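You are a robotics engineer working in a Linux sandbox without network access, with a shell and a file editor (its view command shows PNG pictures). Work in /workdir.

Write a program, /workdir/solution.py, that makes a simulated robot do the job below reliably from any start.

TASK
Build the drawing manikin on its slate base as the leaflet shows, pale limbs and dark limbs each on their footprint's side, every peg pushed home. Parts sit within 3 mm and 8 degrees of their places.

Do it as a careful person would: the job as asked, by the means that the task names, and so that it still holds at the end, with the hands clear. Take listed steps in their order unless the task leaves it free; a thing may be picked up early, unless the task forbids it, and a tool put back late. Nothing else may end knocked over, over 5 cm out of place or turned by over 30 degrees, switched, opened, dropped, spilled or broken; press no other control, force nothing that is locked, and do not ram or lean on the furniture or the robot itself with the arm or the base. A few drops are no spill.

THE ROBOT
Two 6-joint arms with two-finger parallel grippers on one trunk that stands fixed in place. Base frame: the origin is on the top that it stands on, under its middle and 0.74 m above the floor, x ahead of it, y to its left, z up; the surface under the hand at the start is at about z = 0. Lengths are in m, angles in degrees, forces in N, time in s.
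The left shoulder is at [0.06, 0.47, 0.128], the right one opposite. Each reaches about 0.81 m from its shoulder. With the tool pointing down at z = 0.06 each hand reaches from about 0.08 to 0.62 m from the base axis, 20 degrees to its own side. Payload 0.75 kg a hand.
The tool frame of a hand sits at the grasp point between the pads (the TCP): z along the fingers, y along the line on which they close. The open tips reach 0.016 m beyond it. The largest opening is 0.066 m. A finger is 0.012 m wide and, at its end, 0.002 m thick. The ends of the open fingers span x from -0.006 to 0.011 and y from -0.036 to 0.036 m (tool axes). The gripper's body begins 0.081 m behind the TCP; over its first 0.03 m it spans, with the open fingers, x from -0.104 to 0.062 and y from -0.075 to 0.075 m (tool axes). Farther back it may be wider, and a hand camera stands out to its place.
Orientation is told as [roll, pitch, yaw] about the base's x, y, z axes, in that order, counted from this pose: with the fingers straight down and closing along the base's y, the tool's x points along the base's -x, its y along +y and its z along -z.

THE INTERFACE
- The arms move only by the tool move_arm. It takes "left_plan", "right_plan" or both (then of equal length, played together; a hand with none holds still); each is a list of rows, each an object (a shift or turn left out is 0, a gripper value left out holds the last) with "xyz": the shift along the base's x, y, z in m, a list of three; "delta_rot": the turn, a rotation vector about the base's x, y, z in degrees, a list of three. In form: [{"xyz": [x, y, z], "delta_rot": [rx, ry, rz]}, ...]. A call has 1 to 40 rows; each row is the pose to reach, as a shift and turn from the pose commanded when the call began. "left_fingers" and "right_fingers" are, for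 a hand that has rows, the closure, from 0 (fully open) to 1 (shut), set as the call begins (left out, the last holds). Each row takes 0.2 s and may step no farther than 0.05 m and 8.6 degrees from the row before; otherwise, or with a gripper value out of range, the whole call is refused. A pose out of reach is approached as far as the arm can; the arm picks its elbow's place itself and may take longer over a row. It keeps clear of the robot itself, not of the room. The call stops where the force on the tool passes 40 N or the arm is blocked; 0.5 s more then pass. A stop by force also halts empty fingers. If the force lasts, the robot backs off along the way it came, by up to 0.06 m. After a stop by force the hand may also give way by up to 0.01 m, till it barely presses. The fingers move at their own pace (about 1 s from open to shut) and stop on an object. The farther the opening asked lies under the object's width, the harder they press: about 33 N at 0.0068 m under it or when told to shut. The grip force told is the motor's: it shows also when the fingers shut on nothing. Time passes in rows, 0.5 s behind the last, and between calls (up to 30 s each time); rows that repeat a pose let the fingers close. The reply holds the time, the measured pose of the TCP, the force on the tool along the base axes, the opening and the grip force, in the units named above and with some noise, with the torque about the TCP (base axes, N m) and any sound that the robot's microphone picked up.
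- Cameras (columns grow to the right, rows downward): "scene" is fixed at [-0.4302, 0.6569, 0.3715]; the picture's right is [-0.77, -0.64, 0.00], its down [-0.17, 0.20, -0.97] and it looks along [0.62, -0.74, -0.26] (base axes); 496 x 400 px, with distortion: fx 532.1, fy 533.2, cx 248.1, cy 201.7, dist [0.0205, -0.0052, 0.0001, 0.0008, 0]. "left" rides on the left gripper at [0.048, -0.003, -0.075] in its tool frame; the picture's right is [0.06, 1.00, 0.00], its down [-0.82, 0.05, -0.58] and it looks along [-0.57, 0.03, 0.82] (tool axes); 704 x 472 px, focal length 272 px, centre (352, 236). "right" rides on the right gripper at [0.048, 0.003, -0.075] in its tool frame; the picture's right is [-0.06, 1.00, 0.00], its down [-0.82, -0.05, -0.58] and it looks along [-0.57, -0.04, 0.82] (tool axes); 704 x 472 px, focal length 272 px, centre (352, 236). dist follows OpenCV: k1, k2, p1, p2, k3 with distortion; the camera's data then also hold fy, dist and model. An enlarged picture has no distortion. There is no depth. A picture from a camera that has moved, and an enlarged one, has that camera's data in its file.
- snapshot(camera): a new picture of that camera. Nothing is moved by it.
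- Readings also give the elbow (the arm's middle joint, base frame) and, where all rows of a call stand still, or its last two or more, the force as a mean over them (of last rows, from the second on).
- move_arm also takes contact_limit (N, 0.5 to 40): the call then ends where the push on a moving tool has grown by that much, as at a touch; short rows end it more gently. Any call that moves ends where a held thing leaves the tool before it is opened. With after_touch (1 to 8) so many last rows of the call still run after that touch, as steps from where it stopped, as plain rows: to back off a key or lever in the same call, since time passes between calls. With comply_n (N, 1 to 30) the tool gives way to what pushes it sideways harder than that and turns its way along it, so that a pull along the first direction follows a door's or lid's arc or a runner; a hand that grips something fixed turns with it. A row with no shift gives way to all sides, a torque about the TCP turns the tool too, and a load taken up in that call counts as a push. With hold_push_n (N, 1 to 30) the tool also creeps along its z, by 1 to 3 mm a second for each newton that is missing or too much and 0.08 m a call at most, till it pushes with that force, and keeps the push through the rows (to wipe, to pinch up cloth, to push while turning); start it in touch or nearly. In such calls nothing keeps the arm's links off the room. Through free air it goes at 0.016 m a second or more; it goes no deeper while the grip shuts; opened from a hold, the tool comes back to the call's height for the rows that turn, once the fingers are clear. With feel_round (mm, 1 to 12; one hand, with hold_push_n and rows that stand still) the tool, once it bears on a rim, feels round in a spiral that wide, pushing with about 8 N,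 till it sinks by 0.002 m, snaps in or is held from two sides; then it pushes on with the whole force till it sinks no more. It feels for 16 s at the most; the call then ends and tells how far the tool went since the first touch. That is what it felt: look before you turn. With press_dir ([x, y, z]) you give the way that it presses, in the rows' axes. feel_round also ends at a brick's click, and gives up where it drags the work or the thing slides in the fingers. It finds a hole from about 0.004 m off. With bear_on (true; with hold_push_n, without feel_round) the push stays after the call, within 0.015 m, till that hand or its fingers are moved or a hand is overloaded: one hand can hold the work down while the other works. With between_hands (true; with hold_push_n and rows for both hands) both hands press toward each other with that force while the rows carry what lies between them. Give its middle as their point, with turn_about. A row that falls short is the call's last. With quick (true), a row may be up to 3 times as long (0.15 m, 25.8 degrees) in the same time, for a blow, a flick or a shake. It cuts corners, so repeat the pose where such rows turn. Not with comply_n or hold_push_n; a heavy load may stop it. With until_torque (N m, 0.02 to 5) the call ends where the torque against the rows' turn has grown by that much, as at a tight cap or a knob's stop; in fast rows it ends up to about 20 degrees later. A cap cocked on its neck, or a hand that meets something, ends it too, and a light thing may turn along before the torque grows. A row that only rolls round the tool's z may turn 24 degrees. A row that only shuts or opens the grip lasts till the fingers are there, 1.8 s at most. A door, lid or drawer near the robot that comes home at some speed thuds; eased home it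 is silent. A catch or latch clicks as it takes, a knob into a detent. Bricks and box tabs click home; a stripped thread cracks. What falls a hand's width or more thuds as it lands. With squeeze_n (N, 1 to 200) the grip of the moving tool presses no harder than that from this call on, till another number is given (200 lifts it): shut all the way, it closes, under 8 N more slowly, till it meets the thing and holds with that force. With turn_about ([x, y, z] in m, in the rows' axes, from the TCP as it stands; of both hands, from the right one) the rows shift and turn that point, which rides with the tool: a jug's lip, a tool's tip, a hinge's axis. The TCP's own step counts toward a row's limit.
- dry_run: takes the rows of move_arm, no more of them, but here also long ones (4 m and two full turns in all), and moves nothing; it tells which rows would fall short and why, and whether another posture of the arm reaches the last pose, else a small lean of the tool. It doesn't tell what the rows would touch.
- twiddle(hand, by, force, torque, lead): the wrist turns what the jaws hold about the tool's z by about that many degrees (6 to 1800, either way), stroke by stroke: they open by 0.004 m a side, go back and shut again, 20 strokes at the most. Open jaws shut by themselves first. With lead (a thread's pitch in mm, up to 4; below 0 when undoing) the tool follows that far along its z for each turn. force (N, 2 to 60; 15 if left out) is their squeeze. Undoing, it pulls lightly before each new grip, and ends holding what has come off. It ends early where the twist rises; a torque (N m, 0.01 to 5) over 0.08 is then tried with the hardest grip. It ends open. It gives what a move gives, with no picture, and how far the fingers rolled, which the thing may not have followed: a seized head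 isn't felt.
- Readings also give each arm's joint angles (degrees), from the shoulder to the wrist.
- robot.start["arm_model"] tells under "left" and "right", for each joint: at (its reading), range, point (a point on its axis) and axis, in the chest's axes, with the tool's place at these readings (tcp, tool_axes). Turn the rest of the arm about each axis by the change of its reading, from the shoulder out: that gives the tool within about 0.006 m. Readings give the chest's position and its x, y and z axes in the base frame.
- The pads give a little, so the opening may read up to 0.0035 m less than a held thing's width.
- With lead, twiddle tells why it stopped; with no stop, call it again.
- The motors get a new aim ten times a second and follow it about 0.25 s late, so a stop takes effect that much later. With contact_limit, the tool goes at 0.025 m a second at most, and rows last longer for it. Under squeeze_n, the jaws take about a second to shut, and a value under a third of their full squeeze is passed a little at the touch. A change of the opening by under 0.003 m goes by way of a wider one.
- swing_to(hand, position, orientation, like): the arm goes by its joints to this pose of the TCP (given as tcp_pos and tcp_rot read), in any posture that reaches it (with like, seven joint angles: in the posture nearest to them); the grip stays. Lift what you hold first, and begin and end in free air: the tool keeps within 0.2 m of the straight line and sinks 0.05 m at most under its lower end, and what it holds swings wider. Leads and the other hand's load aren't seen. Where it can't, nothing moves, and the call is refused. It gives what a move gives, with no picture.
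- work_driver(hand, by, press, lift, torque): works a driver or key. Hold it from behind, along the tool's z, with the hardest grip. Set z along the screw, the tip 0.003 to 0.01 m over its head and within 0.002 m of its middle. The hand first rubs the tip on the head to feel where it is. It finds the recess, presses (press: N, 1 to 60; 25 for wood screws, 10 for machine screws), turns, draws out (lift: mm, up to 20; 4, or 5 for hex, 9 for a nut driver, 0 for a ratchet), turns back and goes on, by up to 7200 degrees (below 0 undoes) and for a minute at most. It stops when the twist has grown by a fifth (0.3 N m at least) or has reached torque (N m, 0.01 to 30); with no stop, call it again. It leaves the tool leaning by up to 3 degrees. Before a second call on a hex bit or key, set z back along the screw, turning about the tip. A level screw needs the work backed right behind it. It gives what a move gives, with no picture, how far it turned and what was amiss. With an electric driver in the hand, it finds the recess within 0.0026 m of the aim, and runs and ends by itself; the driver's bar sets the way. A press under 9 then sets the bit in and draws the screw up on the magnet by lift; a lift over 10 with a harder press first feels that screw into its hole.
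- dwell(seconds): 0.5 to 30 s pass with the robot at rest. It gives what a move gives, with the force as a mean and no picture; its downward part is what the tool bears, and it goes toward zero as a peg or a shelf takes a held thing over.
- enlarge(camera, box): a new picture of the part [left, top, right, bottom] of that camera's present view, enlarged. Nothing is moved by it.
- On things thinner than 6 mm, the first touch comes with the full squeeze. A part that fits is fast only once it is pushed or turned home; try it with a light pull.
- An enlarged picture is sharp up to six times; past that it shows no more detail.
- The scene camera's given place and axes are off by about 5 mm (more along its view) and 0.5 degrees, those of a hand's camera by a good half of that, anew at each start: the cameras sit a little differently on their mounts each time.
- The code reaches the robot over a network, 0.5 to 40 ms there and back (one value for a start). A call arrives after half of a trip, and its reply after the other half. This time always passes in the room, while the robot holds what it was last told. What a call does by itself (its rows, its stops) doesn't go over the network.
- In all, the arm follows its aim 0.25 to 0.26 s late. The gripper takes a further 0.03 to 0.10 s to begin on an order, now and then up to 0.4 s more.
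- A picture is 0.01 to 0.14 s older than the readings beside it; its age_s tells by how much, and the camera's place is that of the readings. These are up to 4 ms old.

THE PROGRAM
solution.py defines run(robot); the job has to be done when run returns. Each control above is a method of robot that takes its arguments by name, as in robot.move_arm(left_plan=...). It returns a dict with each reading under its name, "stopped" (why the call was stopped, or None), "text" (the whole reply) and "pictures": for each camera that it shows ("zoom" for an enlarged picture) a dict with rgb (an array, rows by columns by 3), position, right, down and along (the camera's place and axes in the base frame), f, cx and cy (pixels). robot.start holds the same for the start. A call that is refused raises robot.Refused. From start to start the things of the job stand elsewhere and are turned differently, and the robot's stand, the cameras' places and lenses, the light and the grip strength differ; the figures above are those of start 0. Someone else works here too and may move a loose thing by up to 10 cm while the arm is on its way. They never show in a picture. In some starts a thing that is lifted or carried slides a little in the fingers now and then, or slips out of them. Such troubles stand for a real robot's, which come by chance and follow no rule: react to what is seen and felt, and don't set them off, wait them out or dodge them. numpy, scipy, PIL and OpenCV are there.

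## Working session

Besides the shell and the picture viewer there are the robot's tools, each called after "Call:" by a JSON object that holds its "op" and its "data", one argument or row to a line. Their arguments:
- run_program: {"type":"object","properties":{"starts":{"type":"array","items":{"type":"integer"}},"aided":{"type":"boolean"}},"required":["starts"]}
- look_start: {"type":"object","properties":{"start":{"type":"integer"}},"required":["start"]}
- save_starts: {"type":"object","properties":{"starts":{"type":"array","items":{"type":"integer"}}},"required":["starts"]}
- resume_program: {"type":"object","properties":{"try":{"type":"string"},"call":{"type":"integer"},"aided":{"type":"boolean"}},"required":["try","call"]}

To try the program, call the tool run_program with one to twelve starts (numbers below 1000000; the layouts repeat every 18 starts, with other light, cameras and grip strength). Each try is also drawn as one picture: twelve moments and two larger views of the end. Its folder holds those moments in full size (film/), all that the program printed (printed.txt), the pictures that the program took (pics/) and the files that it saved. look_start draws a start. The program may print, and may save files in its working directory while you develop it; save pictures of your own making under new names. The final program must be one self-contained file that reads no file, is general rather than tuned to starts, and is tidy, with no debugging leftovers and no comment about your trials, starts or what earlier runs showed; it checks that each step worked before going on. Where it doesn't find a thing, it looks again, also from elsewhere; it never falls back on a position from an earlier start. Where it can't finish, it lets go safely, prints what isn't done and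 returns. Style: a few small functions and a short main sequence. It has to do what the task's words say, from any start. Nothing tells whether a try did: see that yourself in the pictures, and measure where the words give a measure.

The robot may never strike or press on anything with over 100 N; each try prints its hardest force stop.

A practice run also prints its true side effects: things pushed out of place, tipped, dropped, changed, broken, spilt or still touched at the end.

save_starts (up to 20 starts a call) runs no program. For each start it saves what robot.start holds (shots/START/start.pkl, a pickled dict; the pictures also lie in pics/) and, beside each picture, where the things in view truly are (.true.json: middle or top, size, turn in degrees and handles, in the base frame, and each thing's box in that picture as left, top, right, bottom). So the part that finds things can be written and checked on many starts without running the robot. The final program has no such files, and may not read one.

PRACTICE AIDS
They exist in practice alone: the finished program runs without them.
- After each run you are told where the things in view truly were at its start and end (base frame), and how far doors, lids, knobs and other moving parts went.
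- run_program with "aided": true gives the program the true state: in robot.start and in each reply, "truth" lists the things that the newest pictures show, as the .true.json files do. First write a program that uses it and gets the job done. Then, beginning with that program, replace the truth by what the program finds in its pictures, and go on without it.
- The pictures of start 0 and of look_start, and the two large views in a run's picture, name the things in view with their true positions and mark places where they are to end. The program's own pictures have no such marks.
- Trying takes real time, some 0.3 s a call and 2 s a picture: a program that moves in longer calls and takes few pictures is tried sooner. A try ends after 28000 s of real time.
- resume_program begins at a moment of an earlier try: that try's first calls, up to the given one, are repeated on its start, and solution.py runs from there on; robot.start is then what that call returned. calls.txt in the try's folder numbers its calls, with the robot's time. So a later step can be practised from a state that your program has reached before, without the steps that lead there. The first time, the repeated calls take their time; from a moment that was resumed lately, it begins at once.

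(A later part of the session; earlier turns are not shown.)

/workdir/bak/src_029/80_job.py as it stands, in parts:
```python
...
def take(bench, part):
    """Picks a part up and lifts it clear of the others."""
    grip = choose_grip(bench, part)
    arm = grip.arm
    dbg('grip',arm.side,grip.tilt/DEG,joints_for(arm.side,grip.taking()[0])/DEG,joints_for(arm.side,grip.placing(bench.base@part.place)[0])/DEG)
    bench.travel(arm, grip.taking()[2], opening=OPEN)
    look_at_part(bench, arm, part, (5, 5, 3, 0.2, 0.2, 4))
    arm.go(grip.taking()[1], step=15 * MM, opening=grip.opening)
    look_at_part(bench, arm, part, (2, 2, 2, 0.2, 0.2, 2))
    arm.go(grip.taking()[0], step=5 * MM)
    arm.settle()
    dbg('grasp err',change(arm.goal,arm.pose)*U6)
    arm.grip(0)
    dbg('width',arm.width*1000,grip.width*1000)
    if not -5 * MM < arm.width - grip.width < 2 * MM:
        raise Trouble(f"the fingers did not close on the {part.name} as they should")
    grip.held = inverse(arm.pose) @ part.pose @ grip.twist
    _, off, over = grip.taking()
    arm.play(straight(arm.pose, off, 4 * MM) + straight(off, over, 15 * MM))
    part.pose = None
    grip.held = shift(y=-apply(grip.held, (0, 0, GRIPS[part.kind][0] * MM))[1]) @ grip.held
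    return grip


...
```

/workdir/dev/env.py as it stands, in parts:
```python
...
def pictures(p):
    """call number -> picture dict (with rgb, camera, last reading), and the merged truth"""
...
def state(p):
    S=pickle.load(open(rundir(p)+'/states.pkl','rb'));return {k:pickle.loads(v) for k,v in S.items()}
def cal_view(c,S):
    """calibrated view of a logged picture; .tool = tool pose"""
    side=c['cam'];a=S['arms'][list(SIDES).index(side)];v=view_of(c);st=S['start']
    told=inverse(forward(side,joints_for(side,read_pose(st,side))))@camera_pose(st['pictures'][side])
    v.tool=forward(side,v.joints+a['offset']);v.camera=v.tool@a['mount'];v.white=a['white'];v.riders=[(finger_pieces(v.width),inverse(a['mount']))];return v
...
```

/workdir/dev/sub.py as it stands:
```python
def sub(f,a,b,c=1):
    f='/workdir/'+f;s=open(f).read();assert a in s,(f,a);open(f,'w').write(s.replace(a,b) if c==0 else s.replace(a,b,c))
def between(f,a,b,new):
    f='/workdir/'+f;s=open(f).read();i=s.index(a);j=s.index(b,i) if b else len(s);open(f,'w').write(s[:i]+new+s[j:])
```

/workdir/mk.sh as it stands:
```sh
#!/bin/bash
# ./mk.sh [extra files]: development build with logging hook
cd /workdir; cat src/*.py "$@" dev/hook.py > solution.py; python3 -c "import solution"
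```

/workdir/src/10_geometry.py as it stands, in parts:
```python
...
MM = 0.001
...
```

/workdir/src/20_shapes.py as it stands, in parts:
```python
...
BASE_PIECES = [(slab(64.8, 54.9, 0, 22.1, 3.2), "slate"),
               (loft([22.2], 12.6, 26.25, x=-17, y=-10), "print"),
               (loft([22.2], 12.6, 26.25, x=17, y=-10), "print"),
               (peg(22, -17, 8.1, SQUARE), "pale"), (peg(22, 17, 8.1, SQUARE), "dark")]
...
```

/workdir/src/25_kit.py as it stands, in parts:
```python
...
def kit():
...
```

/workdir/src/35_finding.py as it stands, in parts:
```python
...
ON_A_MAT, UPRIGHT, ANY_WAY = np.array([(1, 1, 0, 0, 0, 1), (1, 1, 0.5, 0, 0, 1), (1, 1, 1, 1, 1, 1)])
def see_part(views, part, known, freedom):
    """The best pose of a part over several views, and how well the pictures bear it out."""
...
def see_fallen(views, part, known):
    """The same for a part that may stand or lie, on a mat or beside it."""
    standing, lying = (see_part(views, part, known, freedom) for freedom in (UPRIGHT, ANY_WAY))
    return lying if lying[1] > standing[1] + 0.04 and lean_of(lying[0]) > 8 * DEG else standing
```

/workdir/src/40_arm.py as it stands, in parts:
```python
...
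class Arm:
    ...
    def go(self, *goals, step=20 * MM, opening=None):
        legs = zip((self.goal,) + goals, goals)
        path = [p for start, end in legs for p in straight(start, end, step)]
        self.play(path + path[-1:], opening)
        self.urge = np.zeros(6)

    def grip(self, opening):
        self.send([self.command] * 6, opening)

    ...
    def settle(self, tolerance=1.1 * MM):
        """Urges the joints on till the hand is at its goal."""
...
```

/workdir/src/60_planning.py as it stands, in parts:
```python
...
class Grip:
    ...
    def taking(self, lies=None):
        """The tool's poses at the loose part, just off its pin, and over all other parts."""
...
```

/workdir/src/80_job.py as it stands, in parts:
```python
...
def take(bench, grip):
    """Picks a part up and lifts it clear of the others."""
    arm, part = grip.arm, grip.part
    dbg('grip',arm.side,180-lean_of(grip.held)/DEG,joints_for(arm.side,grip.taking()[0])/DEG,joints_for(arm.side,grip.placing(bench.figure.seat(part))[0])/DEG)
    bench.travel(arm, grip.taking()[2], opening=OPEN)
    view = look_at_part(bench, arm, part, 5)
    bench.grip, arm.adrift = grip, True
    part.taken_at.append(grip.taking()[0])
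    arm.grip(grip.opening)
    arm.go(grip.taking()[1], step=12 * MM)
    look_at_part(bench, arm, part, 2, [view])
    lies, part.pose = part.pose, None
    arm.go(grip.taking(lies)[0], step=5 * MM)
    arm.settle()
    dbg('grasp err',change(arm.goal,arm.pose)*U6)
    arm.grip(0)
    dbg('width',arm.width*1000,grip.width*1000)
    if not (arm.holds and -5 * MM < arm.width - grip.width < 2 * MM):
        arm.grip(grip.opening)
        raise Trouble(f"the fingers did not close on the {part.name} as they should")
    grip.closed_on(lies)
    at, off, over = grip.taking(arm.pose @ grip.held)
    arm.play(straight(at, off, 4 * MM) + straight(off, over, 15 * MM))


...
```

```bash
cd /workdir && export OMP_NUM_THREADS=1; awk -F'[][]' '$2>=478 && $2<=490 || $2>=1045 && $2<=1060 || $2>=640 && $2<=684' runs/*037_start12/dbg.txt | cut -c1-230; python3 dev/ov.py 037_start12 2 1 665 682
```

```text
[479] grip right 50.00 [  56.22    5.46  138.98   13.94   84.27 -169.47] [ 66.99 -14.44  91.53   6.93  53.2   -8.8 ]
[479] route 0.00 22.00 114.00
[480] route 0.00 22.00 114.00
[482] locate [-0.11  0.79 -0.11  0.   -0.06 -1.95] 0.83 0.99 
[485] locate [-0.48 -0.17 -0.37  0.12  0.08 -1.49] 0.82 0.98 
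[486] NOTE move_arm {'right hand out of reach, approached as far as the arm can': "row 1 (row 1: the arm would meet the robot's body; short by 0.004 m and 0.0 degrees)"}
[486] TROUBLE the right hand falls short
[488] route 0.00 22.00 114.00
[490] route 0.00 22.00 114.00
[640] locate [-1.46  0.28  0.87 -0.02  0.    0.07] 0.90 0.99 vs truth [ 3.8  1.3 -1.5  0.1 -0.1 -0.1] tilt 0
[643] locate [ 0.34  0.61  0.63  0.03 -0.    0.03] 0.91 0.99 vs truth [ 4.1  1.9 -0.9  0.1 -0.1 -0.1] tilt 0
[645] grasp err [ 0.25  0.24 -0.57  0.11 -0.02  0.06]
[646] width 22.50 24.00
[647] route 0.00 22.00 114.00
[650] figure [ 1.   -0.11  2.17  0.1   0.07 -0.37] 0.88 pp(0.0,-0.1,0.1,-0.5)
[650] held [-0.   -0.03 -0.58 -0.04  0.11 -0.25] 0.88
[652] figure [ 0.16  0.08 -0.14  0.15  0.06  0.22] 0.75 pp(-0.0,-0.1,0.2,-0.4)
[652] held [-0.07 -0.03 -0.2   0.16 -0.19 -0.05] 0.86
[653] down [ 0.15  0.2  21.94 -0.19 -0.11  0.27] 0.00 [-3.2, 12.8, -9.6] tilt 0
[654] down [-0.85 -0.16 17.55 -0.06  0.12 -0.17] 0.00 [4.9, -17.8, 10.1] tilt 0
[655] down [ 0.24  0.49 15.73  0.13  0.17 -0.16] 0.00 [5.9, -20.1, 10.9] tilt 0
[656] down [ 0.28 -0.03 14.72  0.05  0.06 -0.2 ] 0.00 [6.1, -19.3, 10.3] tilt 0
[657] down [ 0.05 -0.02 14.56  0.02 -0.12  0.28] 0.00 [6.3, -18.8, 10.1] tilt 0
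[658] down [ 0.16  0.31 14.23 -0.17  0.11 -0.12] 0.70 [4.6, -17.2, 11.1] tilt 0
[659] down [-0.31  0.13 14.07 -0.17 -0.27 -0.16] 1.40 [-2.3, 9.7, 0.8] tilt 0
[660] down [-0.35 -0.12 14.07  0.02 -0.12  0.08] 2 [-3.5, 12.4, -0.8] tilt 0
[661] down [ 0.05  0.58 13.99  0.04  0.17  0.16] 2 [0.3, -4.7, 1.8] tilt 0
[662] down [ 0.07  0.61 14.05  0.13 -0.2  -0.08] 2 [-0.7, 0.4, -0.5] tilt 0
[662] MISSED TRUE [ 0.8  1.2 15.1 -1. ] tilt 1
[665] figure [ 0.02 -0.5   0.44 -0.08 -0.05 -0.06] 0.88 pp(0.0,-0.1,0.1,-0.5)
[665] held [ 0.21  0.   -0.01  0.11  0.53 -0.18] 0.89
[667] figure [ 0.03 -0.43 -0.79  0.24  0.14  0.07] 0.81 pp(-0.0,-0.1,0.3,-0.4)
[667] held [-0.27 -0.09 -0.05  0.3  -0.65  0.07] 0.88
[668] down [ 0.7   0.53 22.14 -0.04 -0.18  0.14] 0.00 [-3.2, 10.9, -7.3] tilt 0
[669] down [-0.66 -0.21 19.67  0.15  0.26 -0.11] 0.00 [4.8, -18.5, 11.0] tilt 0
[670] down [ 0.56 -0.29 17.64 -0.17 -0.09  0.06] 0.00 [5.6, -19.2, 11.0] tilt 0
[671] down [ 0.46  0.11 16.83 -0.18 -0.09 -0.03] 0.00 [5.6, -20.2, 11.0] tilt 0
[672] down [-0.66 -0.15 15.51 -0.08 -0.06 -0.12] 0.00 [2.3, -7.9, 12.9] tilt 0
[673] down [-0.26  0.15 15.38 -0.07 -0.05  0.17] 0.00 [5.1, -17.0, 10.9] tilt 0
[674] down [-0.55  0.1  15.31 -0.28 -0.11 -0.1 ] 0.70 [3.1, -14.9, 14.3] tilt 0
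[675] down [-0.47  0.18 15.39  0.02 -0.04 -0.03] 1.40 [-3.3, 13.9, -5.5] tilt 0
[676] down [-0.8   0.48 15.29 -0.    0.06  0.03] 2 [3.5, -13.9, 10.8] tilt 0
[677] down [-0.37  0.76 15.18 -0.08 -0.06 -0.02] 2 [-2.4, 7.8, 0.5] tilt 1
[678] down [ 0.22  0.33 13.67  0.21  0.01 -0.03] 2 [-3.9, 12.1, -2.1] tilt 2
[679] down [ 0.61 -0.22 13.71  0.09  0.07 -0.06] 2 [3.6, -11.6, 8.4] tilt 1
[679] MISSED TRUE [ 5.   1.1 21.1 -1. ] tilt 15
[682] figure [ 0.09  1.18  1.31 -0.34 -0.24 -0.52] 0.88 pp(0.0,-0.1,0.0,-0.9)
[682] held [-0.11  0.11  0.08 -0.15  0.48 -0.44] 0.31
[682] held [-0.95  0.22  1.43 -2.12 20.51 -3.03] 0.29
[682] TROUBLE the pale upper arm does not show in the hand
[683] put left 0.00 [-97.59   7.43 126.17  34.73  36.01 -78.18] [79.36 97.46  9.  ]
[683] route 0.07 22.00 114.00
[1045] check [-1.54  0.54 -1.   -0.35 -0.67  0.43] 0.72 0.88 TRUE [-0.5  0.6 -0.5  1. ] tilt 1 pp(0.0,-0.1,-0.1,-0.1) pu(0.1,0.0,0.9,0.1) du(0.1,0.1,0.5,-0.2) pf(-0.0,0.0,0.1,0.0) df(-0.1,0.1,0.0,-0.0) ph(-0.1,-0.3,0.3,0.4)
[1045] ===== dark hand 1045
[1045] costs [ 8.08  9.89 15.98 17.72]
[1050] grip right 25.00 [ 81.07 -35.13 163.94   5.83  26.42 -10.65] [ 48.73  -3.38  65.63  21.29 101.9  -48.34]
[1050] route 0.00 22.00 114.00
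[1051] route 0.00 22.00 114.00
[1053] locate [-0.49  1.89 -2.5   0.04  0.08  0.56] 0.50 0.93 vs truth [ 2.9  1.9 -2.9  0.1  0.1 -0.4] tilt 0
[1056] locate [ 0.48 -0.29  2.26  0.03  0.06  1.84] 0.50 0.89 vs truth [ 3.4  1.6 -0.6  0.1  0.2  1.5] tilt 0
[1057] NOTE move_arm {'right hand out of reach, approached as far as the arm can': "row 3 (row 3: the arm would meet the robot's body; short by 0.004 m and 0.0 degrees)"}
[1057] TROUBLE the right hand falls short
[1059] route 0.00 12.29 114.00
```

View /tmp/a.png

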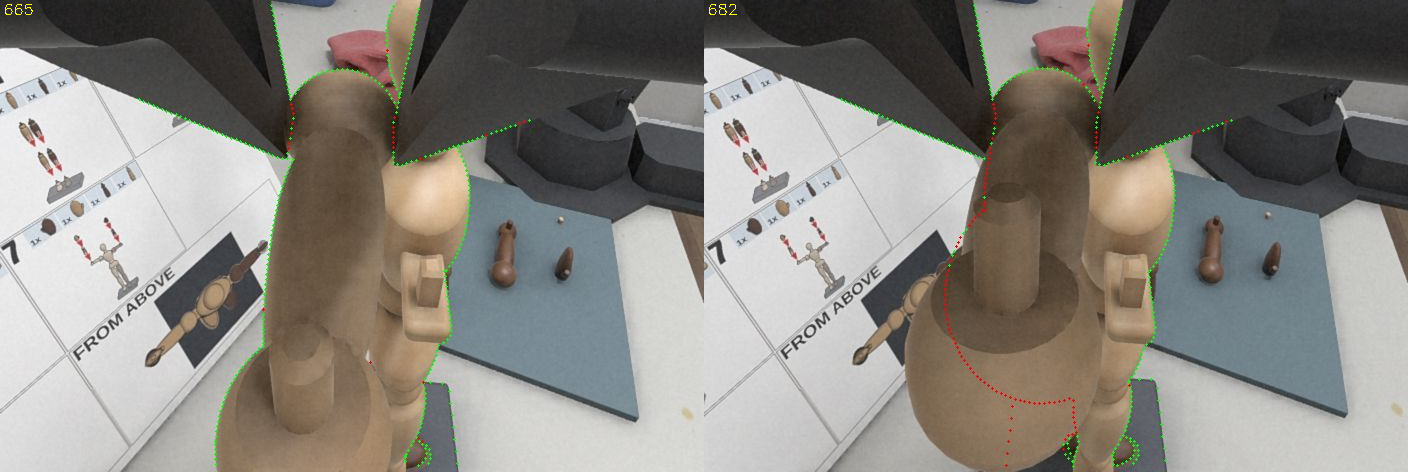

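```bash
cd /workdir && export OMP_NUM_THREADS=1; ls runs | sed 's/_start.*//' | uniq -c | tail -12; for d in runs/*03[0-7]_start*; do awk -v d=$(basename $d) '/=====/{p=$3" "$4" "$5} /MISSED|RESEAT|TROUBLE/{ if($0 !~ /injected/) print d, p, $0}' $d/dbg.txt; done | cut -c1-150 | tail -70; cat dev/bias3.py
```

```text
      1 026
      1 027
      8 028
     12 029
      1 030
      1 031
      2 032
      8 033
      6 034
      5 035
      6 036
      6 037
035_start5 dark shin 127 [131] TROUBLE the left hand falls short
035_start5 dark shin 127 [132] TROUBLE the left hand falls short
035_start5 dark shin 127 [133] TROUBLE the left hand falls short
035_start6 pale forearm 98 [117] TROUBLE the left hand falls short
035_start6 pelvis 117  [120] TROUBLE the left hand falls short
035_start6 dark foot 120 [123] TROUBLE the left hand falls short
035_start6 pale upper arm [126] TROUBLE the left hand falls short
035_start6 dark upper arm [129] TROUBLE the left hand falls short
035_start6 pale shin 129 [132] TROUBLE the left hand falls short
035_start6 neck 132  [136] TROUBLE the left hand falls short
035_start6 pale hand 136 [139] TROUBLE the left hand falls short
035_start6 chest 139  [142] TROUBLE the left hand falls short
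035_start6 pale thigh 142 [161] TROUBLE the left hand falls short
035_start6 pale thigh 142 [162] TROUBLE the left hand falls short
035_start6 pale thigh 142 [163] TROUBLE the left hand falls short
035_start6 pale thigh 142 [164] TROUBLE the left hand falls short
035_start8 pale forearm 53 [73] TROUBLE the left hand falls short
035_start8 pale thigh 73 [93] TROUBLE the left hand falls short
035_start8 pale upper arm [113] TROUBLE the left hand falls short
035_start8 dark forearm 113 [116] TROUBLE the left hand falls short
035_start8 pelvis 116  [136] TROUBLE the left hand falls short
035_start8 pale hand 136 [139] TROUBLE the left hand falls short
035_start8 dark hand 139 [142] TROUBLE the left hand falls short
035_start8 neck 142  [163] TROUBLE the left hand falls short
035_start8 head 163  [166] TROUBLE the left hand falls short
035_start8 dark foot 166 [169] TROUBLE the left hand falls short
035_start8 dark foot 166 [170] TROUBLE the left hand falls short
035_start8 dark foot 166 [171] TROUBLE the left hand falls short
035_start8 dark foot 166 [172] TROUBLE the left hand falls short
036_start4 dark upper arm [106] TROUBLE the dark upper arm is not where it was
036_start5 pale foot 53 [60] TROUBLE the pale foot is not where it was
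036_start5 dark shin 294 [299] TROUBLE the dark shin is not where it was
037_start12 head 460  [486] TROUBLE the right hand falls short
037_start12 pale upper arm [662] MISSED TRUE [ 0.8  1.2 15.1 -1. ] tilt 1
037_start12 pale upper arm [679] MISSED TRUE [ 5.   1.1 21.1 -1. ] tilt 15
037_start12 pale upper arm [682] TROUBLE the pale upper arm does not show in the hand
037_start12 dark hand 1045 [1057] TROUBLE the right hand falls short
037_start12 dark hand 1064 [1115] TROUBLE the dark hand is nowhere to be seen
037_start12 dark hand 1120 [1171] TROUBLE the dark hand is nowhere to be seen
037_start12 dark hand 1176 [1227] TROUBLE the dark hand is nowhere to be seen
037_start12 dark hand 1232 [1283] TROUBLE the dark hand is nowhere to be seen
037_start12 dark hand 1288 [1339] TROUBLE the dark hand is nowhere to be seen
037_start14 dark foot 108 [159] TROUBLE the dark foot is nowhere to be seen
037_start14 dark foot 164 [221] TROUBLE the dark foot is nowhere to be seen
037_start14 dark foot 226 [277] TROUBLE the dark foot is nowhere to be seen
037_start14 dark foot 282 [339] TROUBLE the dark foot is nowhere to be seen
037_start14 dark foot 344 [401] TROUBLE the dark foot is nowhere to be seen
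037_start16 pale foot 74 [181] TROUBLE the pale foot is not where it was
037_start16 dark upper arm [666] MISSED TRUE [-0.8  0.2 15.1  0. ] tilt 1
037_start16 dark forearm 736 [772] RESEAT
037_start17 dark foot 86 [94] TROUBLE the dark foot is not where it was
037_start17 head 529  [557] TROUBLE the fingers did not close on the head as they should
037_start17 dark hand 991 [1059] TROUBLE no grip reaches the dark hand
037_start17 dark hand 1063 [1129] TROUBLE no grip reaches the dark hand
037_start17 dark hand 1133 [1200] TROUBLE no grip reaches the dark hand
037_start17 dark hand 1204 [1321] TROUBLE no grip reaches the dark hand
037_start17 dark hand 1325 [1392] TROUBLE no grip reaches the dark hand
037_start17 dark hand 1396 [1462] TROUBLE no grip reaches the dark hand
037_start2 dark foot 81 [89] TROUBLE the dark foot is not where it was
037_start2 dark hand 844 [856] TROUBLE no grip reaches the dark hand
037_start2 dark hand 860 [872] TROUBLE no grip reaches the dark hand
037_start2 dark hand 876 [888] TROUBLE no grip reaches the dark hand
037_start2 dark hand 892 [904] TROUBLE no grip reaches the dark hand
037_start2 dark hand 908 [920] TROUBLE no grip reaches the dark hand
037_start7 head 483  [513] MISSED 
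037_start7 dark hand 817 [881] TROUBLE no grip reaches the dark hand
037_start7 dark hand 885 [949] TROUBLE no grip reaches the dark hand
037_start7 dark hand 953 [1017] TROUBLE no grip reaches the dark hand
037_start7 dark hand 1021 [1085] TROUBLE no grip reaches the dark hand
037_start7 dark hand 1089 [1153] TROUBLE no grip reaches the dark hand
"""true minus believed offset of socket over peg (outward, y, z) before the touch"""
exec(open('/workdir/dev/env.py').read())
import collections
R=collections.defaultdict(list)
def nm(p): return ('%s manikin %s'%(p.tone,p.kind)) if p.place[0,3] else 'manikin '+p.kind
def mid(p): V=np.vstack([c for c,_ in p.pieces]);return (V.min(0)+V.max(0))/2
def tp(t,p): T=turn(z=t['yaw']*DEG);T[:3,3]=np.array(t['centre'])-T[:3,:3]@mid(p);return T
for r in sorted(g for a in sys.argv[1].split(',') for g in glob.glob('/workdir/runs/'+a+'*')):
    D=load(r);TT=[];T={t['name']:t for t in D['start']['truth']}
    for l in D['log']: T=dict(T,**{t['name']:t for t in l.get('reply',{}).get('truth',[])});TT.append(T)
    for s in open(r+'/dbg.txt').read().split('=====')[1:]:
        p=PARTS[re.sub(r' \d+','',s.split('\n')[0]).strip()];E=[]
        if p.carrier is None: continue
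        for l in s.split('\n'):
            n=np.array(re.findall(r'-?\d+\.?\d*',l),float)
            if 'MISSED' in l or 'TROUBLE' in l: break
            if '] grip' in l: side=l.split()[2]
            if '] down' in l and 0.8<n[3]-p.peg_length*1e3<12:
                T=TT[int(n[0])-1]
                if nm(p) not in T or nm(p.carrier) not in T or T[nm(p)]['centre'][2]<.06: continue
                seat=tp(T[nm(p.carrier)],p.carrier)@inverse(p.carrier.place)@p.place
                if p.kind=='pelvis': continue
                e=change(seat,tp(T[nm(p)],p))[:3]*1e3-n[1:4]
                E.append(apply(turn(z=-T['manikin base']['yaw']*DEG),e)*[-SIDES[side],1,1])
        if E and np.abs(np.mean(E,0)).max()<9:
            R[p.name].append(np.mean(E,0))
            if len(sys.argv)>2 and sys.argv[2] in p.name: print(r[-11:],p.name,np.mean(E,0),'MISS' if 'MISSED' in s or 'peg for' in s else '')
for k,v in R.items(): print('%15s'%k,len(v),np.mean(v,0),np.std(v,0))
```

```bash
cd /workdir && export OMP_NUM_THREADS=1; (python3 dev/bias3.py 033,034,037 upper > /tmp/b.txt 2>&1 & cat dev/surv.py; cat src/35_finding.py; wait); cat /tmp/b.txt
```

```text
# offline check of the first survey: python3 dev/surv.py run...
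__name__='x';exec(open('/workdir/dev/fallen.py').read())
for run in sys.argv[1:]:
    S=state(run);n=min(S);S=S[n];pics,truth,D=pictures(run);calls=[c for c in pics if c<=n][-8:];parts=kit();txt='';t0=time.time()
    ref={p.name:d['pose'] for p,d in zip(parts,S['parts'])};lo=1
    V=[[cal_view(pics[c],S) for c in calls if pics[c]['cam']==side] for side in SIDES]
    for least,part in product((.75,.6),sorted(parts,key=lambda p:-p.volume)):
        if part.pose is not None: continue
        known=[(BASE_PIECES,S['base'])]+[(p.pieces,p.pose) for p in parts if p.pose is not None]
        F=[see_part(views,part,known,ON_A_MAT) for views in V];f,b=surest(F)
        if b>least: part.note(f);lo=min(lo,b)
        for f,b in F:
            if b>.55 and (part.apart(f,ref[part.name])>.003 or least==.6): txt+=' | %s %.2f/%.2f %.0fmm'%(part.name,b,least,part.apart(f,ref[part.name])*1e3)
    txt+=''.join(' MISSING '+p.name for p in parts if p.pose is None)
    print(run[-11:],'%.0fs'%(time.time()-t0),'low %.2f'%lo,txt,flush=True)
# ---------------------------------------------------------------- finding things by their wood

WOOD_CODE = {"pale": 1, "dark": 2}


def white_of(view):
    """The colour of the table top, which fills most of a view from above."""
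    logs = np.log(view.image + 6).reshape(-1, 3)
    logs = logs[view.image.reshape(-1, 3).max(1) < 248]
    return np.median(logs[logs.mean(1) > np.percentile(logs.mean(1), 75)], 0)


def wood_map(view):
    """For each pixel 0, or 1 if it has the colour of pale wood, or 2 if that of dark wood."""
    red, green, blue = np.moveaxis(np.log(view.image + 6) - view.white, 2, 0)
    warmth = red - blue
    sure = (warmth > 0.14) & (red - green > 0.25 * warmth)
    sure &= (green - blue > 0.3 * (red - green) - 0.12) & (view.image[..., 0] > 12)
    sure = cv2.morphologyEx(sure.astype(np.uint8), cv2.MORPH_OPEN, np.ones((3, 3)))
    # Glossy rims mirror what the wood stands on, so they need only be warmer than that.
    rim = int(view.focal / 110) * 2 + 1
    ground = cv2.erode(cv2.blur(warmth, (5, 5)), np.ones((3 * rim, 3 * rim)))
    wood = sure | (cv2.dilate(sure, np.ones((rim, rim))) & (warmth > ground + 0.2))
    darkness = cv2.blur(sure * (red - green - 0.53 * warmth), (rim, rim))
    return wood * np.where(darkness > 0, 2, 1)


class Blob:
    """A connected patch of wood colour."""

    def __init__(self, contour, tones):
        corner, size = np.reshape(cv2.boundingRect(contour), (2, 2))
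        mask = cv2.fillPoly(np.zeros(size[::-1], np.uint8), [contour - corner], 1)
        self.pixels = np.argwhere(mask)[:, ::-1] + corner
        self.area, self.centre = len(self.pixels), self.pixels.mean(0)
        counts = np.bincount(tones[self.pixels[:, 1], self.pixels[:, 0]], minlength=3)
        self.tone = max(WOOD_CODE, key=lambda tone: counts[WOOD_CODE[tone]])


def blobs_in(view, tone, known=()):
    """The patches of pale or dark wood in a view, leaving out the known things."""
    tones = view.wood * ~view.covered(known)
    contours = cv2.findContours((tones > 0).astype(np.uint8), cv2.RETR_EXTERNAL,
                                cv2.CHAIN_APPROX_SIMPLE)[0]
    blobs = [Blob(contour, tones) for contour in contours if cv2.contourArea(contour) > 40]
    return [blob for blob in blobs if blob.tone == tone and view.direction(blob.centre)[2] < -0.4]


def guess_base(view):
    """Poses of the base at which a pale and a dark patch would be its two footprints."""
    poses = []
    for pale, dark in product(blobs_in(view, "pale"), blobs_in(view, "dark")):
        a, b = (view.on_level(blob.centre, 22 * MM) for blob in (pale, dark))
        if 22 * MM < np.linalg.norm(b - a) < 52 * MM and 0.55 < pale.area / dark.area < 1.8:
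            yaw = np.arctan2(*(b - a)[1::-1])
            poses.append(shift(*(a + b)[:2] / 2) @ turn(z=yaw) @ shift(y=10 * MM))
    return poses


def fit_thing(views, pieces, frame, spread, reach, known=(), pivot=None):
    """The pose near frame that suits the views best, and the share of the outline found there.

    The spread holds three shifts in mm and three turns in degrees, in the pivot's frame.
    The farther the camera has come since a view, the less sure is its place in that view.
    """
    if pivot is None:
        pivot = shift(*apply(frame, np.vstack([cloud for cloud, _ in pieces]).mean(0)))
    angles = [np.linalg.norm(change(view.camera, views[-1].camera)[3:]) for view in views[:-1]]
    unsure = (0.2 + 1.5 * np.minimum(angles, 1)) * MM

    def moved(values):
        return pivot @ nudge(values[:6]) @ inverse(pivot) @ frame

    def scene(values):
        return [(view, view.bodies([(pieces, shift(*slip) @ moved(values)), *known]))
                for view, slip in zip(views, np.r_[values[6:], 0, 0, 0].reshape(-1, 3))]

    values = fit(scene, np.r_[spread * MM_DEG, np.repeat(unsure, 3)], reach=reach)
    return moved(values), support(scene(values), [0])


def surest(findings):
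    """From pairs of a finding and the belief in it, the one that is borne out best."""
    return max(findings, key=lambda pair: pair[1], default=(None, 0))


def see_base(view):
    """The pose of the bare base, or None."""
    frame, share = surest(fit_thing([view], BASE_PIECES, guess, (12, 12, 15, 4, 4, 4), 20)
                          for guess in guess_base(view))
    return frame if share > 0.55 else None


class Stencil:
    """The wood in a view, for trying many poses of a part against it at once."""

    def __init__(self, view, part, known):
        self.view, self.part, self.blobs = view, part, blobs_in(view, part.tone, known)
        self.worth = 0.3 * (view.wood > 0)
        for blob in self.blobs:
            away = np.linalg.norm(view.on_level(blob.centre, 0.03) - view.camera[:3, 3])
            largest = np.prod(np.sort(np.ptp(part.cloud, axis=0))[1:] * view.focal / away)
            self.worth[blob.pixels[:, 1], blob.pixels[:, 0]] = np.clip(1.2 * largest / blob.area, 0.3, 1)
        self.fingers = view.covered([])
        solid = (self.worth > 0) | self.fingers
        self.depth = distance_transform_edt(solid) - distance_transform_edt(~solid)

    def seeds(self, random, freedom):
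        """Random poses of the part's middle that show in wood which no known thing accounts for."""
        for blob in self.blobs:
            for x, y in random.choice(blob.pixels, int(6 * freedom.sum() ** 2)):
                height = MAT_TOP + self.part.middle[2] * (1 - random.random() * freedom[2])
                if self.depth[y, x] > self.view.focal / 200:
                    spin = turn(*random.normal(size=3) * 2 * freedom[3:])
                    yield shift(*self.view.on_level((x, y), height)) @ spin

    def merits(self, frames):
        """For each pose of the part's middle: how well its beads fill wood, and the share in view."""
        view, beads, frames = self.view, self.part.beads, inverse(self.view.camera) @ frames
        axes, middles = frames[:, :3, :3], frames[:, None, :3, 3]
        points = (beads[:, :3] - self.part.middle) @ axes.transpose(0, 2, 1) + middles
        pixels = np.round(view.pixels(points)).astype(int)
        x, y = np.moveaxis(np.clip(pixels, 0, view.size - 1), 2, 0)
        framed = (pixels[..., 0] == x) & (pixels[..., 1] == y) & ~self.fingers[y, x]
        room = (self.depth[y, x] * points[..., 2] / view.focal - beads[:, 3]) / (2 * MM)
        sight, size = middles @ axes, self.part.cloud.std(0)
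        breadth = np.linalg.norm(sight * size.min() / size, axis=2) / np.linalg.norm(sight, axis=2)
        merit = breadth * self.worth[y, x] * (np.exp(-room**2) + np.exp(np.minimum(room, 0)))
        return ((merit + np.clip(room / 2, -3, 0)) * framed).mean(1), framed.mean(1)


def likely_poses(views, part, known, freedom):
    """A few poses in which a part would account for wood that the known things leave over."""
    random, stencils = np.random.default_rng(0), [Stencil(view, part, known) for view in views]
    frames = np.reshape([seed for s in stencils for seed in s.seeds(random, freedom)], (-1, 4, 4))
    scores, poses = np.full(len(frames), -np.inf), []
    for size in np.geomspace(1, 0.05, int(5 * freedom.sum() ** 2)) if len(frames) else ():
        steps = random.normal(size=(len(frames), 6)) * size * freedom * (6, 6, 6, 30, 30, 30) * MM_DEG
        tried = frames.copy()
        tried[:, :3, :3] = Rotation.from_rotvec(steps[:, 3:]).as_matrix() @ frames[:, :3, :3]
        tried[:, :3, 3] += steps[:, :3]
        merit, shown = np.sum([stencil.merits(tried) for stencil in stencils], 0)
        new = merit / (shown + 1) - (shown < 0.95)
        frames[new > scores], scores = tried[new > scores], np.maximum(new, scores)
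        kept = np.argsort(-scores)[:int(2000 * size)]
        frames, scores = frames[kept], scores[kept]
    for frame in frames[scores > 0.2]:
        beside = [other for other in poses if distance(frame, other @ shift(*part.middle)) < 0.03]
        frame = frame @ shift(*-part.middle)
        if len(beside) < 4 and all(part.apart(frame, other) > 8 * MM for other in beside):
            poses.append(frame)
    return poses[:8]


def agreement(views, part, frame, known):
    """How well a part's silhouettes agree with the patches of wood that they lie on, 0 to 1."""
    shares, weights = [0], [20]
    for view in views:
        free = ~view.covered(known)
        shows = paint(view, silhouettes(view, view.bodies([(part.pieces, frame)])))[..., 0] == 1
        shows &= free
        patches = cv2.connectedComponents(((view.wood > 0) & free).astype(np.uint8))[1]
        touched = np.isin(patches, np.unique(patches[shows])) & (patches > 0)
        same = shows & (view.wood == WOOD_CODE[part.tone])
        shares.append(same.sum() / max((shows | touched).sum(), 1))
        weights.append(shows.sum())
    return np.average(shares, weights=weights)


ON_A_MAT, UPRIGHT, ANY_WAY = np.array([(1, 1, 0, 0, 0, 1), (1, 1, 0.5, 0, 0, 1), (1, 1, 1, 1, 1, 1)])


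def see_part(views, part, known, freedom):
    """The best pose of a part over several views, and how well the pictures bear it out."""
    def refined(guess):
        spread = np.r_[3, 3, 3, 0.3 + 12 * freedom[3:]]
        frame, share = fit_thing(views, part.pieces, guess, spread, int(views[-1].focal / 35))
        return frame, np.sqrt(share * agreement(views, part, frame, known))

    fits = [refined(guess) for guess in likely_poses(views, part, known, freedom)]
    for tip in 18 * DEG * np.array([(1, 0), (-1, 0), (0, 1), (0, -1)]) if freedom[3] else ():
        frame, belief = surest(fits)
        if 0.4 < belief < 0.88:
            middle = shift(*apply(frame, part.middle))
            fits.append(refined(middle @ turn(*tip) @ inverse(middle) @ frame))
    return surest(fits)


def see_fallen(views, part, known):
    """The same for a part that may stand or lie, on a mat or beside it."""
    standing, lying = (see_part(views, part, known, freedom) for freedom in (UPRIGHT, ANY_WAY))
    return lying if lying[1] > standing[1] + 0.04 and lean_of(lying[0]) > 8 * DEG else standing


/033_start0 pale upper arm [ 0.03 -0.54 -0.36] 
/033_start0 dark upper arm [0.05 0.13 0.47] 
/033_start1 pale upper arm [ 0.28  0.67 -0.03] 
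/033_start1 dark upper arm [ 0.18 -0.31  1.04] 
033_start11 pale upper arm [-0.36  0.42 -0.75] 
033_start11 dark upper arm [ 0.7   0.04 -0.04] 
033_start12 pale upper arm [-0.35  0.82  0.08] 
033_start12 dark upper arm [1.05 0.33 0.5 ] 
033_start15 pale upper arm [-0.62 -0.27 -0.07] 
033_start15 dark upper arm [0.44 0.25 0.35] 
/033_start3 pale upper arm [ 0.03  0.41 -0.27] 
/033_start3 dark upper arm [ 1.09 -0.23  0.32] 
/033_start7 pale upper arm [-0.59 -0.31 -0.42] 
/033_start7 dark upper arm [ 0.96  0.33 -0.09] 
/033_start9 pale upper arm [ 0.16  0.12 -0.38] 
/033_start9 dark upper arm [-0.92 -0.39  0.08] 
/034_start0 pale upper arm [-0.47  0.18 -0.92] 
/034_start0 dark upper arm [0.5  0.62 0.34] 
/034_start1 pale upper arm [-0.26 -0.13 -0.74] 
/034_start1 dark upper arm [-0.4   0.44 -1.21] 
034_start11 pale upper arm [ 0.27  0.23 -0.29] 
034_start11 dark upper arm [ 0.51  0.66 -0.88] MISS
034_start15 pale upper arm [-0.87  0.22 -0.54] 
034_start15 dark upper arm [-0.62  0.36 -1.21] 
/034_start3 pale upper arm [0.62 0.46 0.57] 
/034_start3 dark upper arm [ 0.38  0.08 -0.18] 
/034_start9 pale upper arm [-0.2   0.62 -0.98] 
/034_start9 dark upper arm [-0.68  0.45 -0.36] 
037_start12 pale upper arm [-1.29  0.15 -0.49] MISS
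037_start12 pale upper arm [-0.44  0.65 -0.05] 
037_start12 dark upper arm [ 0.5   0.64 -0.6 ] 
037_start16 pale upper arm [0.72 0.48 0.35] 
037_start16 dark upper arm [-1.02  0.01 -0.9 ] MISS
037_start17 pale upper arm [-0.08  0.29 -0.8 ] 
037_start17 dark upper arm [-0.2  -0.24 -1.21] 
/037_start2 pale upper arm [-0.68  0.09 -0.35] 
/037_start2 dark upper arm [ 0.2  -0.51 -0.82] 
/037_start7 pale upper arm [-0.28  0.46 -0.49] 
/037_start7 dark upper arm [ 0.78  0.43 -0.31] 
      pale shin 17 [-0.39  0.15  0.58] [0.4  0.29 0.41]
      dark shin 19 [-0.27 -0.07  0.18] [0.42 0.49 0.59]
     pale thigh 18 [-0.3   0.08  0.08] [0.57 0.46 0.72]
     dark thigh 19 [0.64 0.15 0.29] [0.63 0.48 0.79]
          chest 18 [-0.27  0.27 -0.48] [0.74 0.39 1.39]
           neck 19 [ 0.09 -0.02 -0.42] [0.43 0.34 0.56]
 pale upper arm 20 [-0.22  0.25 -0.35] [0.48 0.35 0.39]
 dark upper arm 19 [ 0.18  0.16 -0.25] [0.64 0.35 0.65]
   pale forearm 19 [ 0.99  0.07 -0.2 ] [0.61 0.43 0.75]
   dark forearm 19 [ 1.11 -0.14 -0.33] [0.73 0.67 1.31]
      pale hand 17 [ 0.51 -0.07  0.61] [0.93 0.31 0.54]
      dark hand 12 [-0.71 -0.07  0.21] [0.74 0.37 0.76]
           head 2 [ 0.15 -0.19 -0.16] [0.17 0.76 0.15]
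```

```bash
cd /workdir && export OMP_NUM_THREADS=1; python3 - <<'EOF'
exec(open('/workdir/dev/sub.py').read())
sub('src/80_job.py','''    lies, part.pose = part.pose, None
    arm.go(grip.taking(lies)[0], step=5 * MM)
    arm.settle()
''','''    arm.go(grip.taking()[0], step=5 * MM)
    arm.settle()
    lies, part.pose = part.pose, None
''')
EOF
cat > dev/s12.py <<'EOF'
__name__='x';exec(open('/workdir/dev/fallen.py').read())
R='037_start12';S=state(R);S=S[1064];pics,truth,D=pictures(R)
calls=[c for c in pics if 1064<c<1080];print(calls,[pics[c]['cam'] for c in calls])
parts=kit();part=parts[-1]
known=[(BASE_PIECES,S['base'])]+[(p.pieces,S['base']@p.place) for p in parts[:-1]]
V=[cal_view(pics[c],S) for c in calls[:4]]
f,b=see_part(V,part,known,ON_A_MAT);print(f[:3,3],b)
f,b=see_fallen(V,part,known);print(f[:3,3],b)
EOF
(python3 dev/s12.py; python3 dev/surv.py 037_start12 037_start2 037_start7 037_start14 037_start16 037_start17 ) > /tmp/s1.txt 2>&1 &  python3 dev/surv.py 034_start0 034_start1 034_start3 034_start9 034_start11 034_start15 036_start4 036_start5 > /tmp/s2.txt 2>&1; wait; cat /tmp/s1.txt /tmp/s2.txt
```

```text
[1066, 1068, 1070, 1072, 1075, 1077, 1079] ['right', 'right', 'right', 'right', 'left', 'left', 'left']
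[ 0.08 -0.27  0.01] 0.8063026085057583
[ 0.08 -0.27  0.01] 0.8064973060941427
037_start12 25s low 0.81 
037_start2 21s low 0.77 
037_start7 19s low 0.79 
037_start14 24s low 0.82  | pale thigh 0.58/0.75 494mm
037_start16 28s low 0.78  | pale foot 0.57/0.75 12mm
037_start17 27s low 0.82 
034_start0 24s low 0.77 
034_start1 22s low 0.77 
034_start3 23s low 0.81 
034_start9 26s low 0.83 
034_start11 28s low 0.78  | pale thigh 0.61/0.75 494mm
034_start15 27s low 0.78 
036_start4 28s low 0.72  | dark hand 0.72/0.60 0mm
036_start5 23s low 0.80 
```

```bash
cd /workdir && cp -r src bak/src_038 && ./mk.sh && cat dev/hook.py
```

```text
# ======== dev hook
import pickle as _pk, time as _tm, traceback as _tb
_LOG=[];_TXT=[];_OV=[]
np.set_printoptions(precision=2,suppress=True,linewidth=200)
def dbg(*a): _TXT.append('[%d] '%len(_LOG)+' '.join(('%.2f'%x if isinstance(x,(float,np.floating)) else str(x)) for x in a))
U6=np.r_[[1000]*3,[1/DEG]*3]
def overlay(view,bodies):
    im=(255*(np.clip(view.image,0,255)/255.)**0.8).astype('u1');o=Outline(view,bodies);b=o.match(1.2)[1]
    for p,w in zip(view.pixels(o.points),b): cv2.circle(im,(int(round(p[0])),int(round(p[1]))),1,(0,255,0) if w>0.35 else (255,0,0),-1)
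    return im[:,:,::-1].copy()
_fit=fit
def fit(scene,spread,*a,**k):
    x=_fit(scene,spread,*a,**k)
    if _OVER[0]:
        for i,(v,b) in enumerate(scene(x)[-2:]): _OV.append((len(_LOG),cv2.imencode('.jpg',overlay(v,b),[1,80])[1]))
    return x
_OVER=[True]
_TR={}
def _true(name,pieces):
    t=_TR.get(name)
    if t is None: return None
    V=np.vstack([c for c,_ in pieces]);mid=(V.min(0)+V.max(0))/2;T=turn(z=t['yaw']*DEG);T[:3,3]=np.array(t['centre'])-T[:3,:3]@mid;return T,t['tilt']
def _nm(p): return ('%s manikin %s'%(p.tone,p.kind)) if p.place[0,3] else 'manikin '+p.kind
def chk(arm,p,frame):
    t=_true(_nm(p),p.pieces)
    if t is not None and t[1]>8:
        V=np.vstack([c for c,_ in p.pieces]);return 'vs truth mid %s tilt %s'%(np.round((apply(frame,(V.min(0)+V.max(0))/2)-_TR[_nm(p)]['centre'])*1e3,1),t[1])
    return '' if t is None else 'vs truth %s tilt %s'%(np.round(change(t[0],frame)*U6,1),t[1])
def final(arm,p):
    t=_true(_nm(p),p.pieces);b=_true('manikin base',BASE_PIECES)
    return '' if t is None or b is None else 'TRUE %s tilt %s'%(np.round(change(p.place,inverse(b[0])@t[0])*U6,1)[[0,1,2,5]],t[1])
def plays(f): return ' '.join('%s(%.1f,%.1f,%.1f,%.1f)'%(p.tone[0]+p.kind[0],*(v*U6)[2:]) for p,v in f.play.items())
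def trunk():
    t=_TR.get('manikin chest');return 'tilt %d'%t['tilt'] if t and t['centre'][2]>.2 else ''
def ending(robot,bench):
    robot.snapshot(camera='scene');return '; '.join(p.name+' '+final(None,p)[5:] for p in bench.parts[6:])
def _seen(truth):
    for t in truth or []:
        o=_TR.get(t['name'])
        if o and 'centre' in t and t['centre'][2]<.07 and o['centre'][2]<.07 and np.hypot(*np.subtract(t['centre'],o['centre'])[:2])>.004: dbg('MOVED',t['name'],np.round(np.array(o['centre'])*1e3).astype(int),np.round(np.array(t['centre'])*1e3).astype(int),o.get('yaw'),t.get('yaw'),t.get('tilt'))
        _TR[t['name']]=t
class _Proxy:
    def __init__(s,r): s._r=r;s.start=r.start;s.Refused=r.Refused;_seen(r.start.get('truth'))
    def __getattr__(s,name):
        def call(**kw):
            t=_tm.time()
            try: r=getattr(s._r,name)(**kw)
            except s.Refused as e:
                _LOG.append(dict(name=name,kw=kw,refused=str(e)));dbg('REFUSED',name,e);raise
            d={k:v for k,v in r.items() if k!='pictures'}
            d['pics']={k:{a:b for a,b in v.items() if a!='rgb'} for k,v in r.get('pictures',{}).items()}
            _LOG.append(dict(name=name,kw=kw,reply=d,real=_tm.time()-t))
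            _seen(r.get('truth'))
            odd={k:v for k,v in d.items() if v and k not in('text','t','truth','pics','taken') and not k.startswith(('left_','right_','chest','left joints','right joints')) and name not in('enlarge','dry_run')}
            if odd: dbg('NOTE',name,odd)
            return r
        return call
_STATES={}
_FIELDS=('offset','white','command','goal','mount','adrift')
def keep(bench):
    _STATES[len(_LOG)+_BASE[0]]=_pk.dumps(dict(arms=[{k:getattr(a,k) for k in _FIELDS} for a in bench.arms],parts=[{k:getattr(p,k) for k in('pose','home','first_pose','mounted','snapped')} for p in bench.parts],base=bench.figure.base,truth=_TR,
        start=_START[0]));return len(_LOG)+_BASE[0]
_BASE=[0];_START=[None]
def _slim(s): return dict({k:v for k,v in s.items() if k.startswith(('left_','right_'))},pictures={k:{a:b for a,b in v.items() if a!='rgb'} for k,v in s['pictures'].items()})
def _resume(proxy):
    global calibrate
    import base64
    S=_pk.loads(base64.b64decode(_RESUME[1]));_BASE[0]=_RESUME[0];now=proxy.start;_TR.update(S['truth'])
    proxy.start=S['start']
    for p in proxy.start['pictures'].values(): p['rgb']=np.zeros((472,704,3),'u1')
    init=Bench.__init__
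    def restore(self,robot):
        init(self,robot);self.figure=Figure(self.parts,S['base'])
        for a,d in zip(self.arms,S['arms']): vars(a).update(d);a.note(now)
        for p,d in zip(self.parts,S['parts']): vars(p).update(d)
    Bench.__init__=restore
_FIRST=[True]
def resumed():
    r=_FIRST[0] and '_RESUME' in globals();_FIRST[0]=False;return r
_run=run
def run(robot):
    t=_tm.time()
    try:
        proxy=_Proxy(robot)
        if '_RESUME' in globals(): _resume(proxy)
        _START[0]=_slim(proxy.start);_run(proxy)
    except Exception: dbg(_tb.format_exc());print(_tb.format_exc()[-600:])
    finally:
        dbg('real',_tm.time()-t,'cpu',_tm.process_time())
        _pk.dump(dict(start=robot.start,log=_LOG),open('log.pkl','wb'));_pk.dump(_STATES,open('states.pkl','wb'));_pk.dump(_OV,open('ov.pkl','wb'));open('dbg.txt','w').write('\n'.join(_TXT)+'\n')
```

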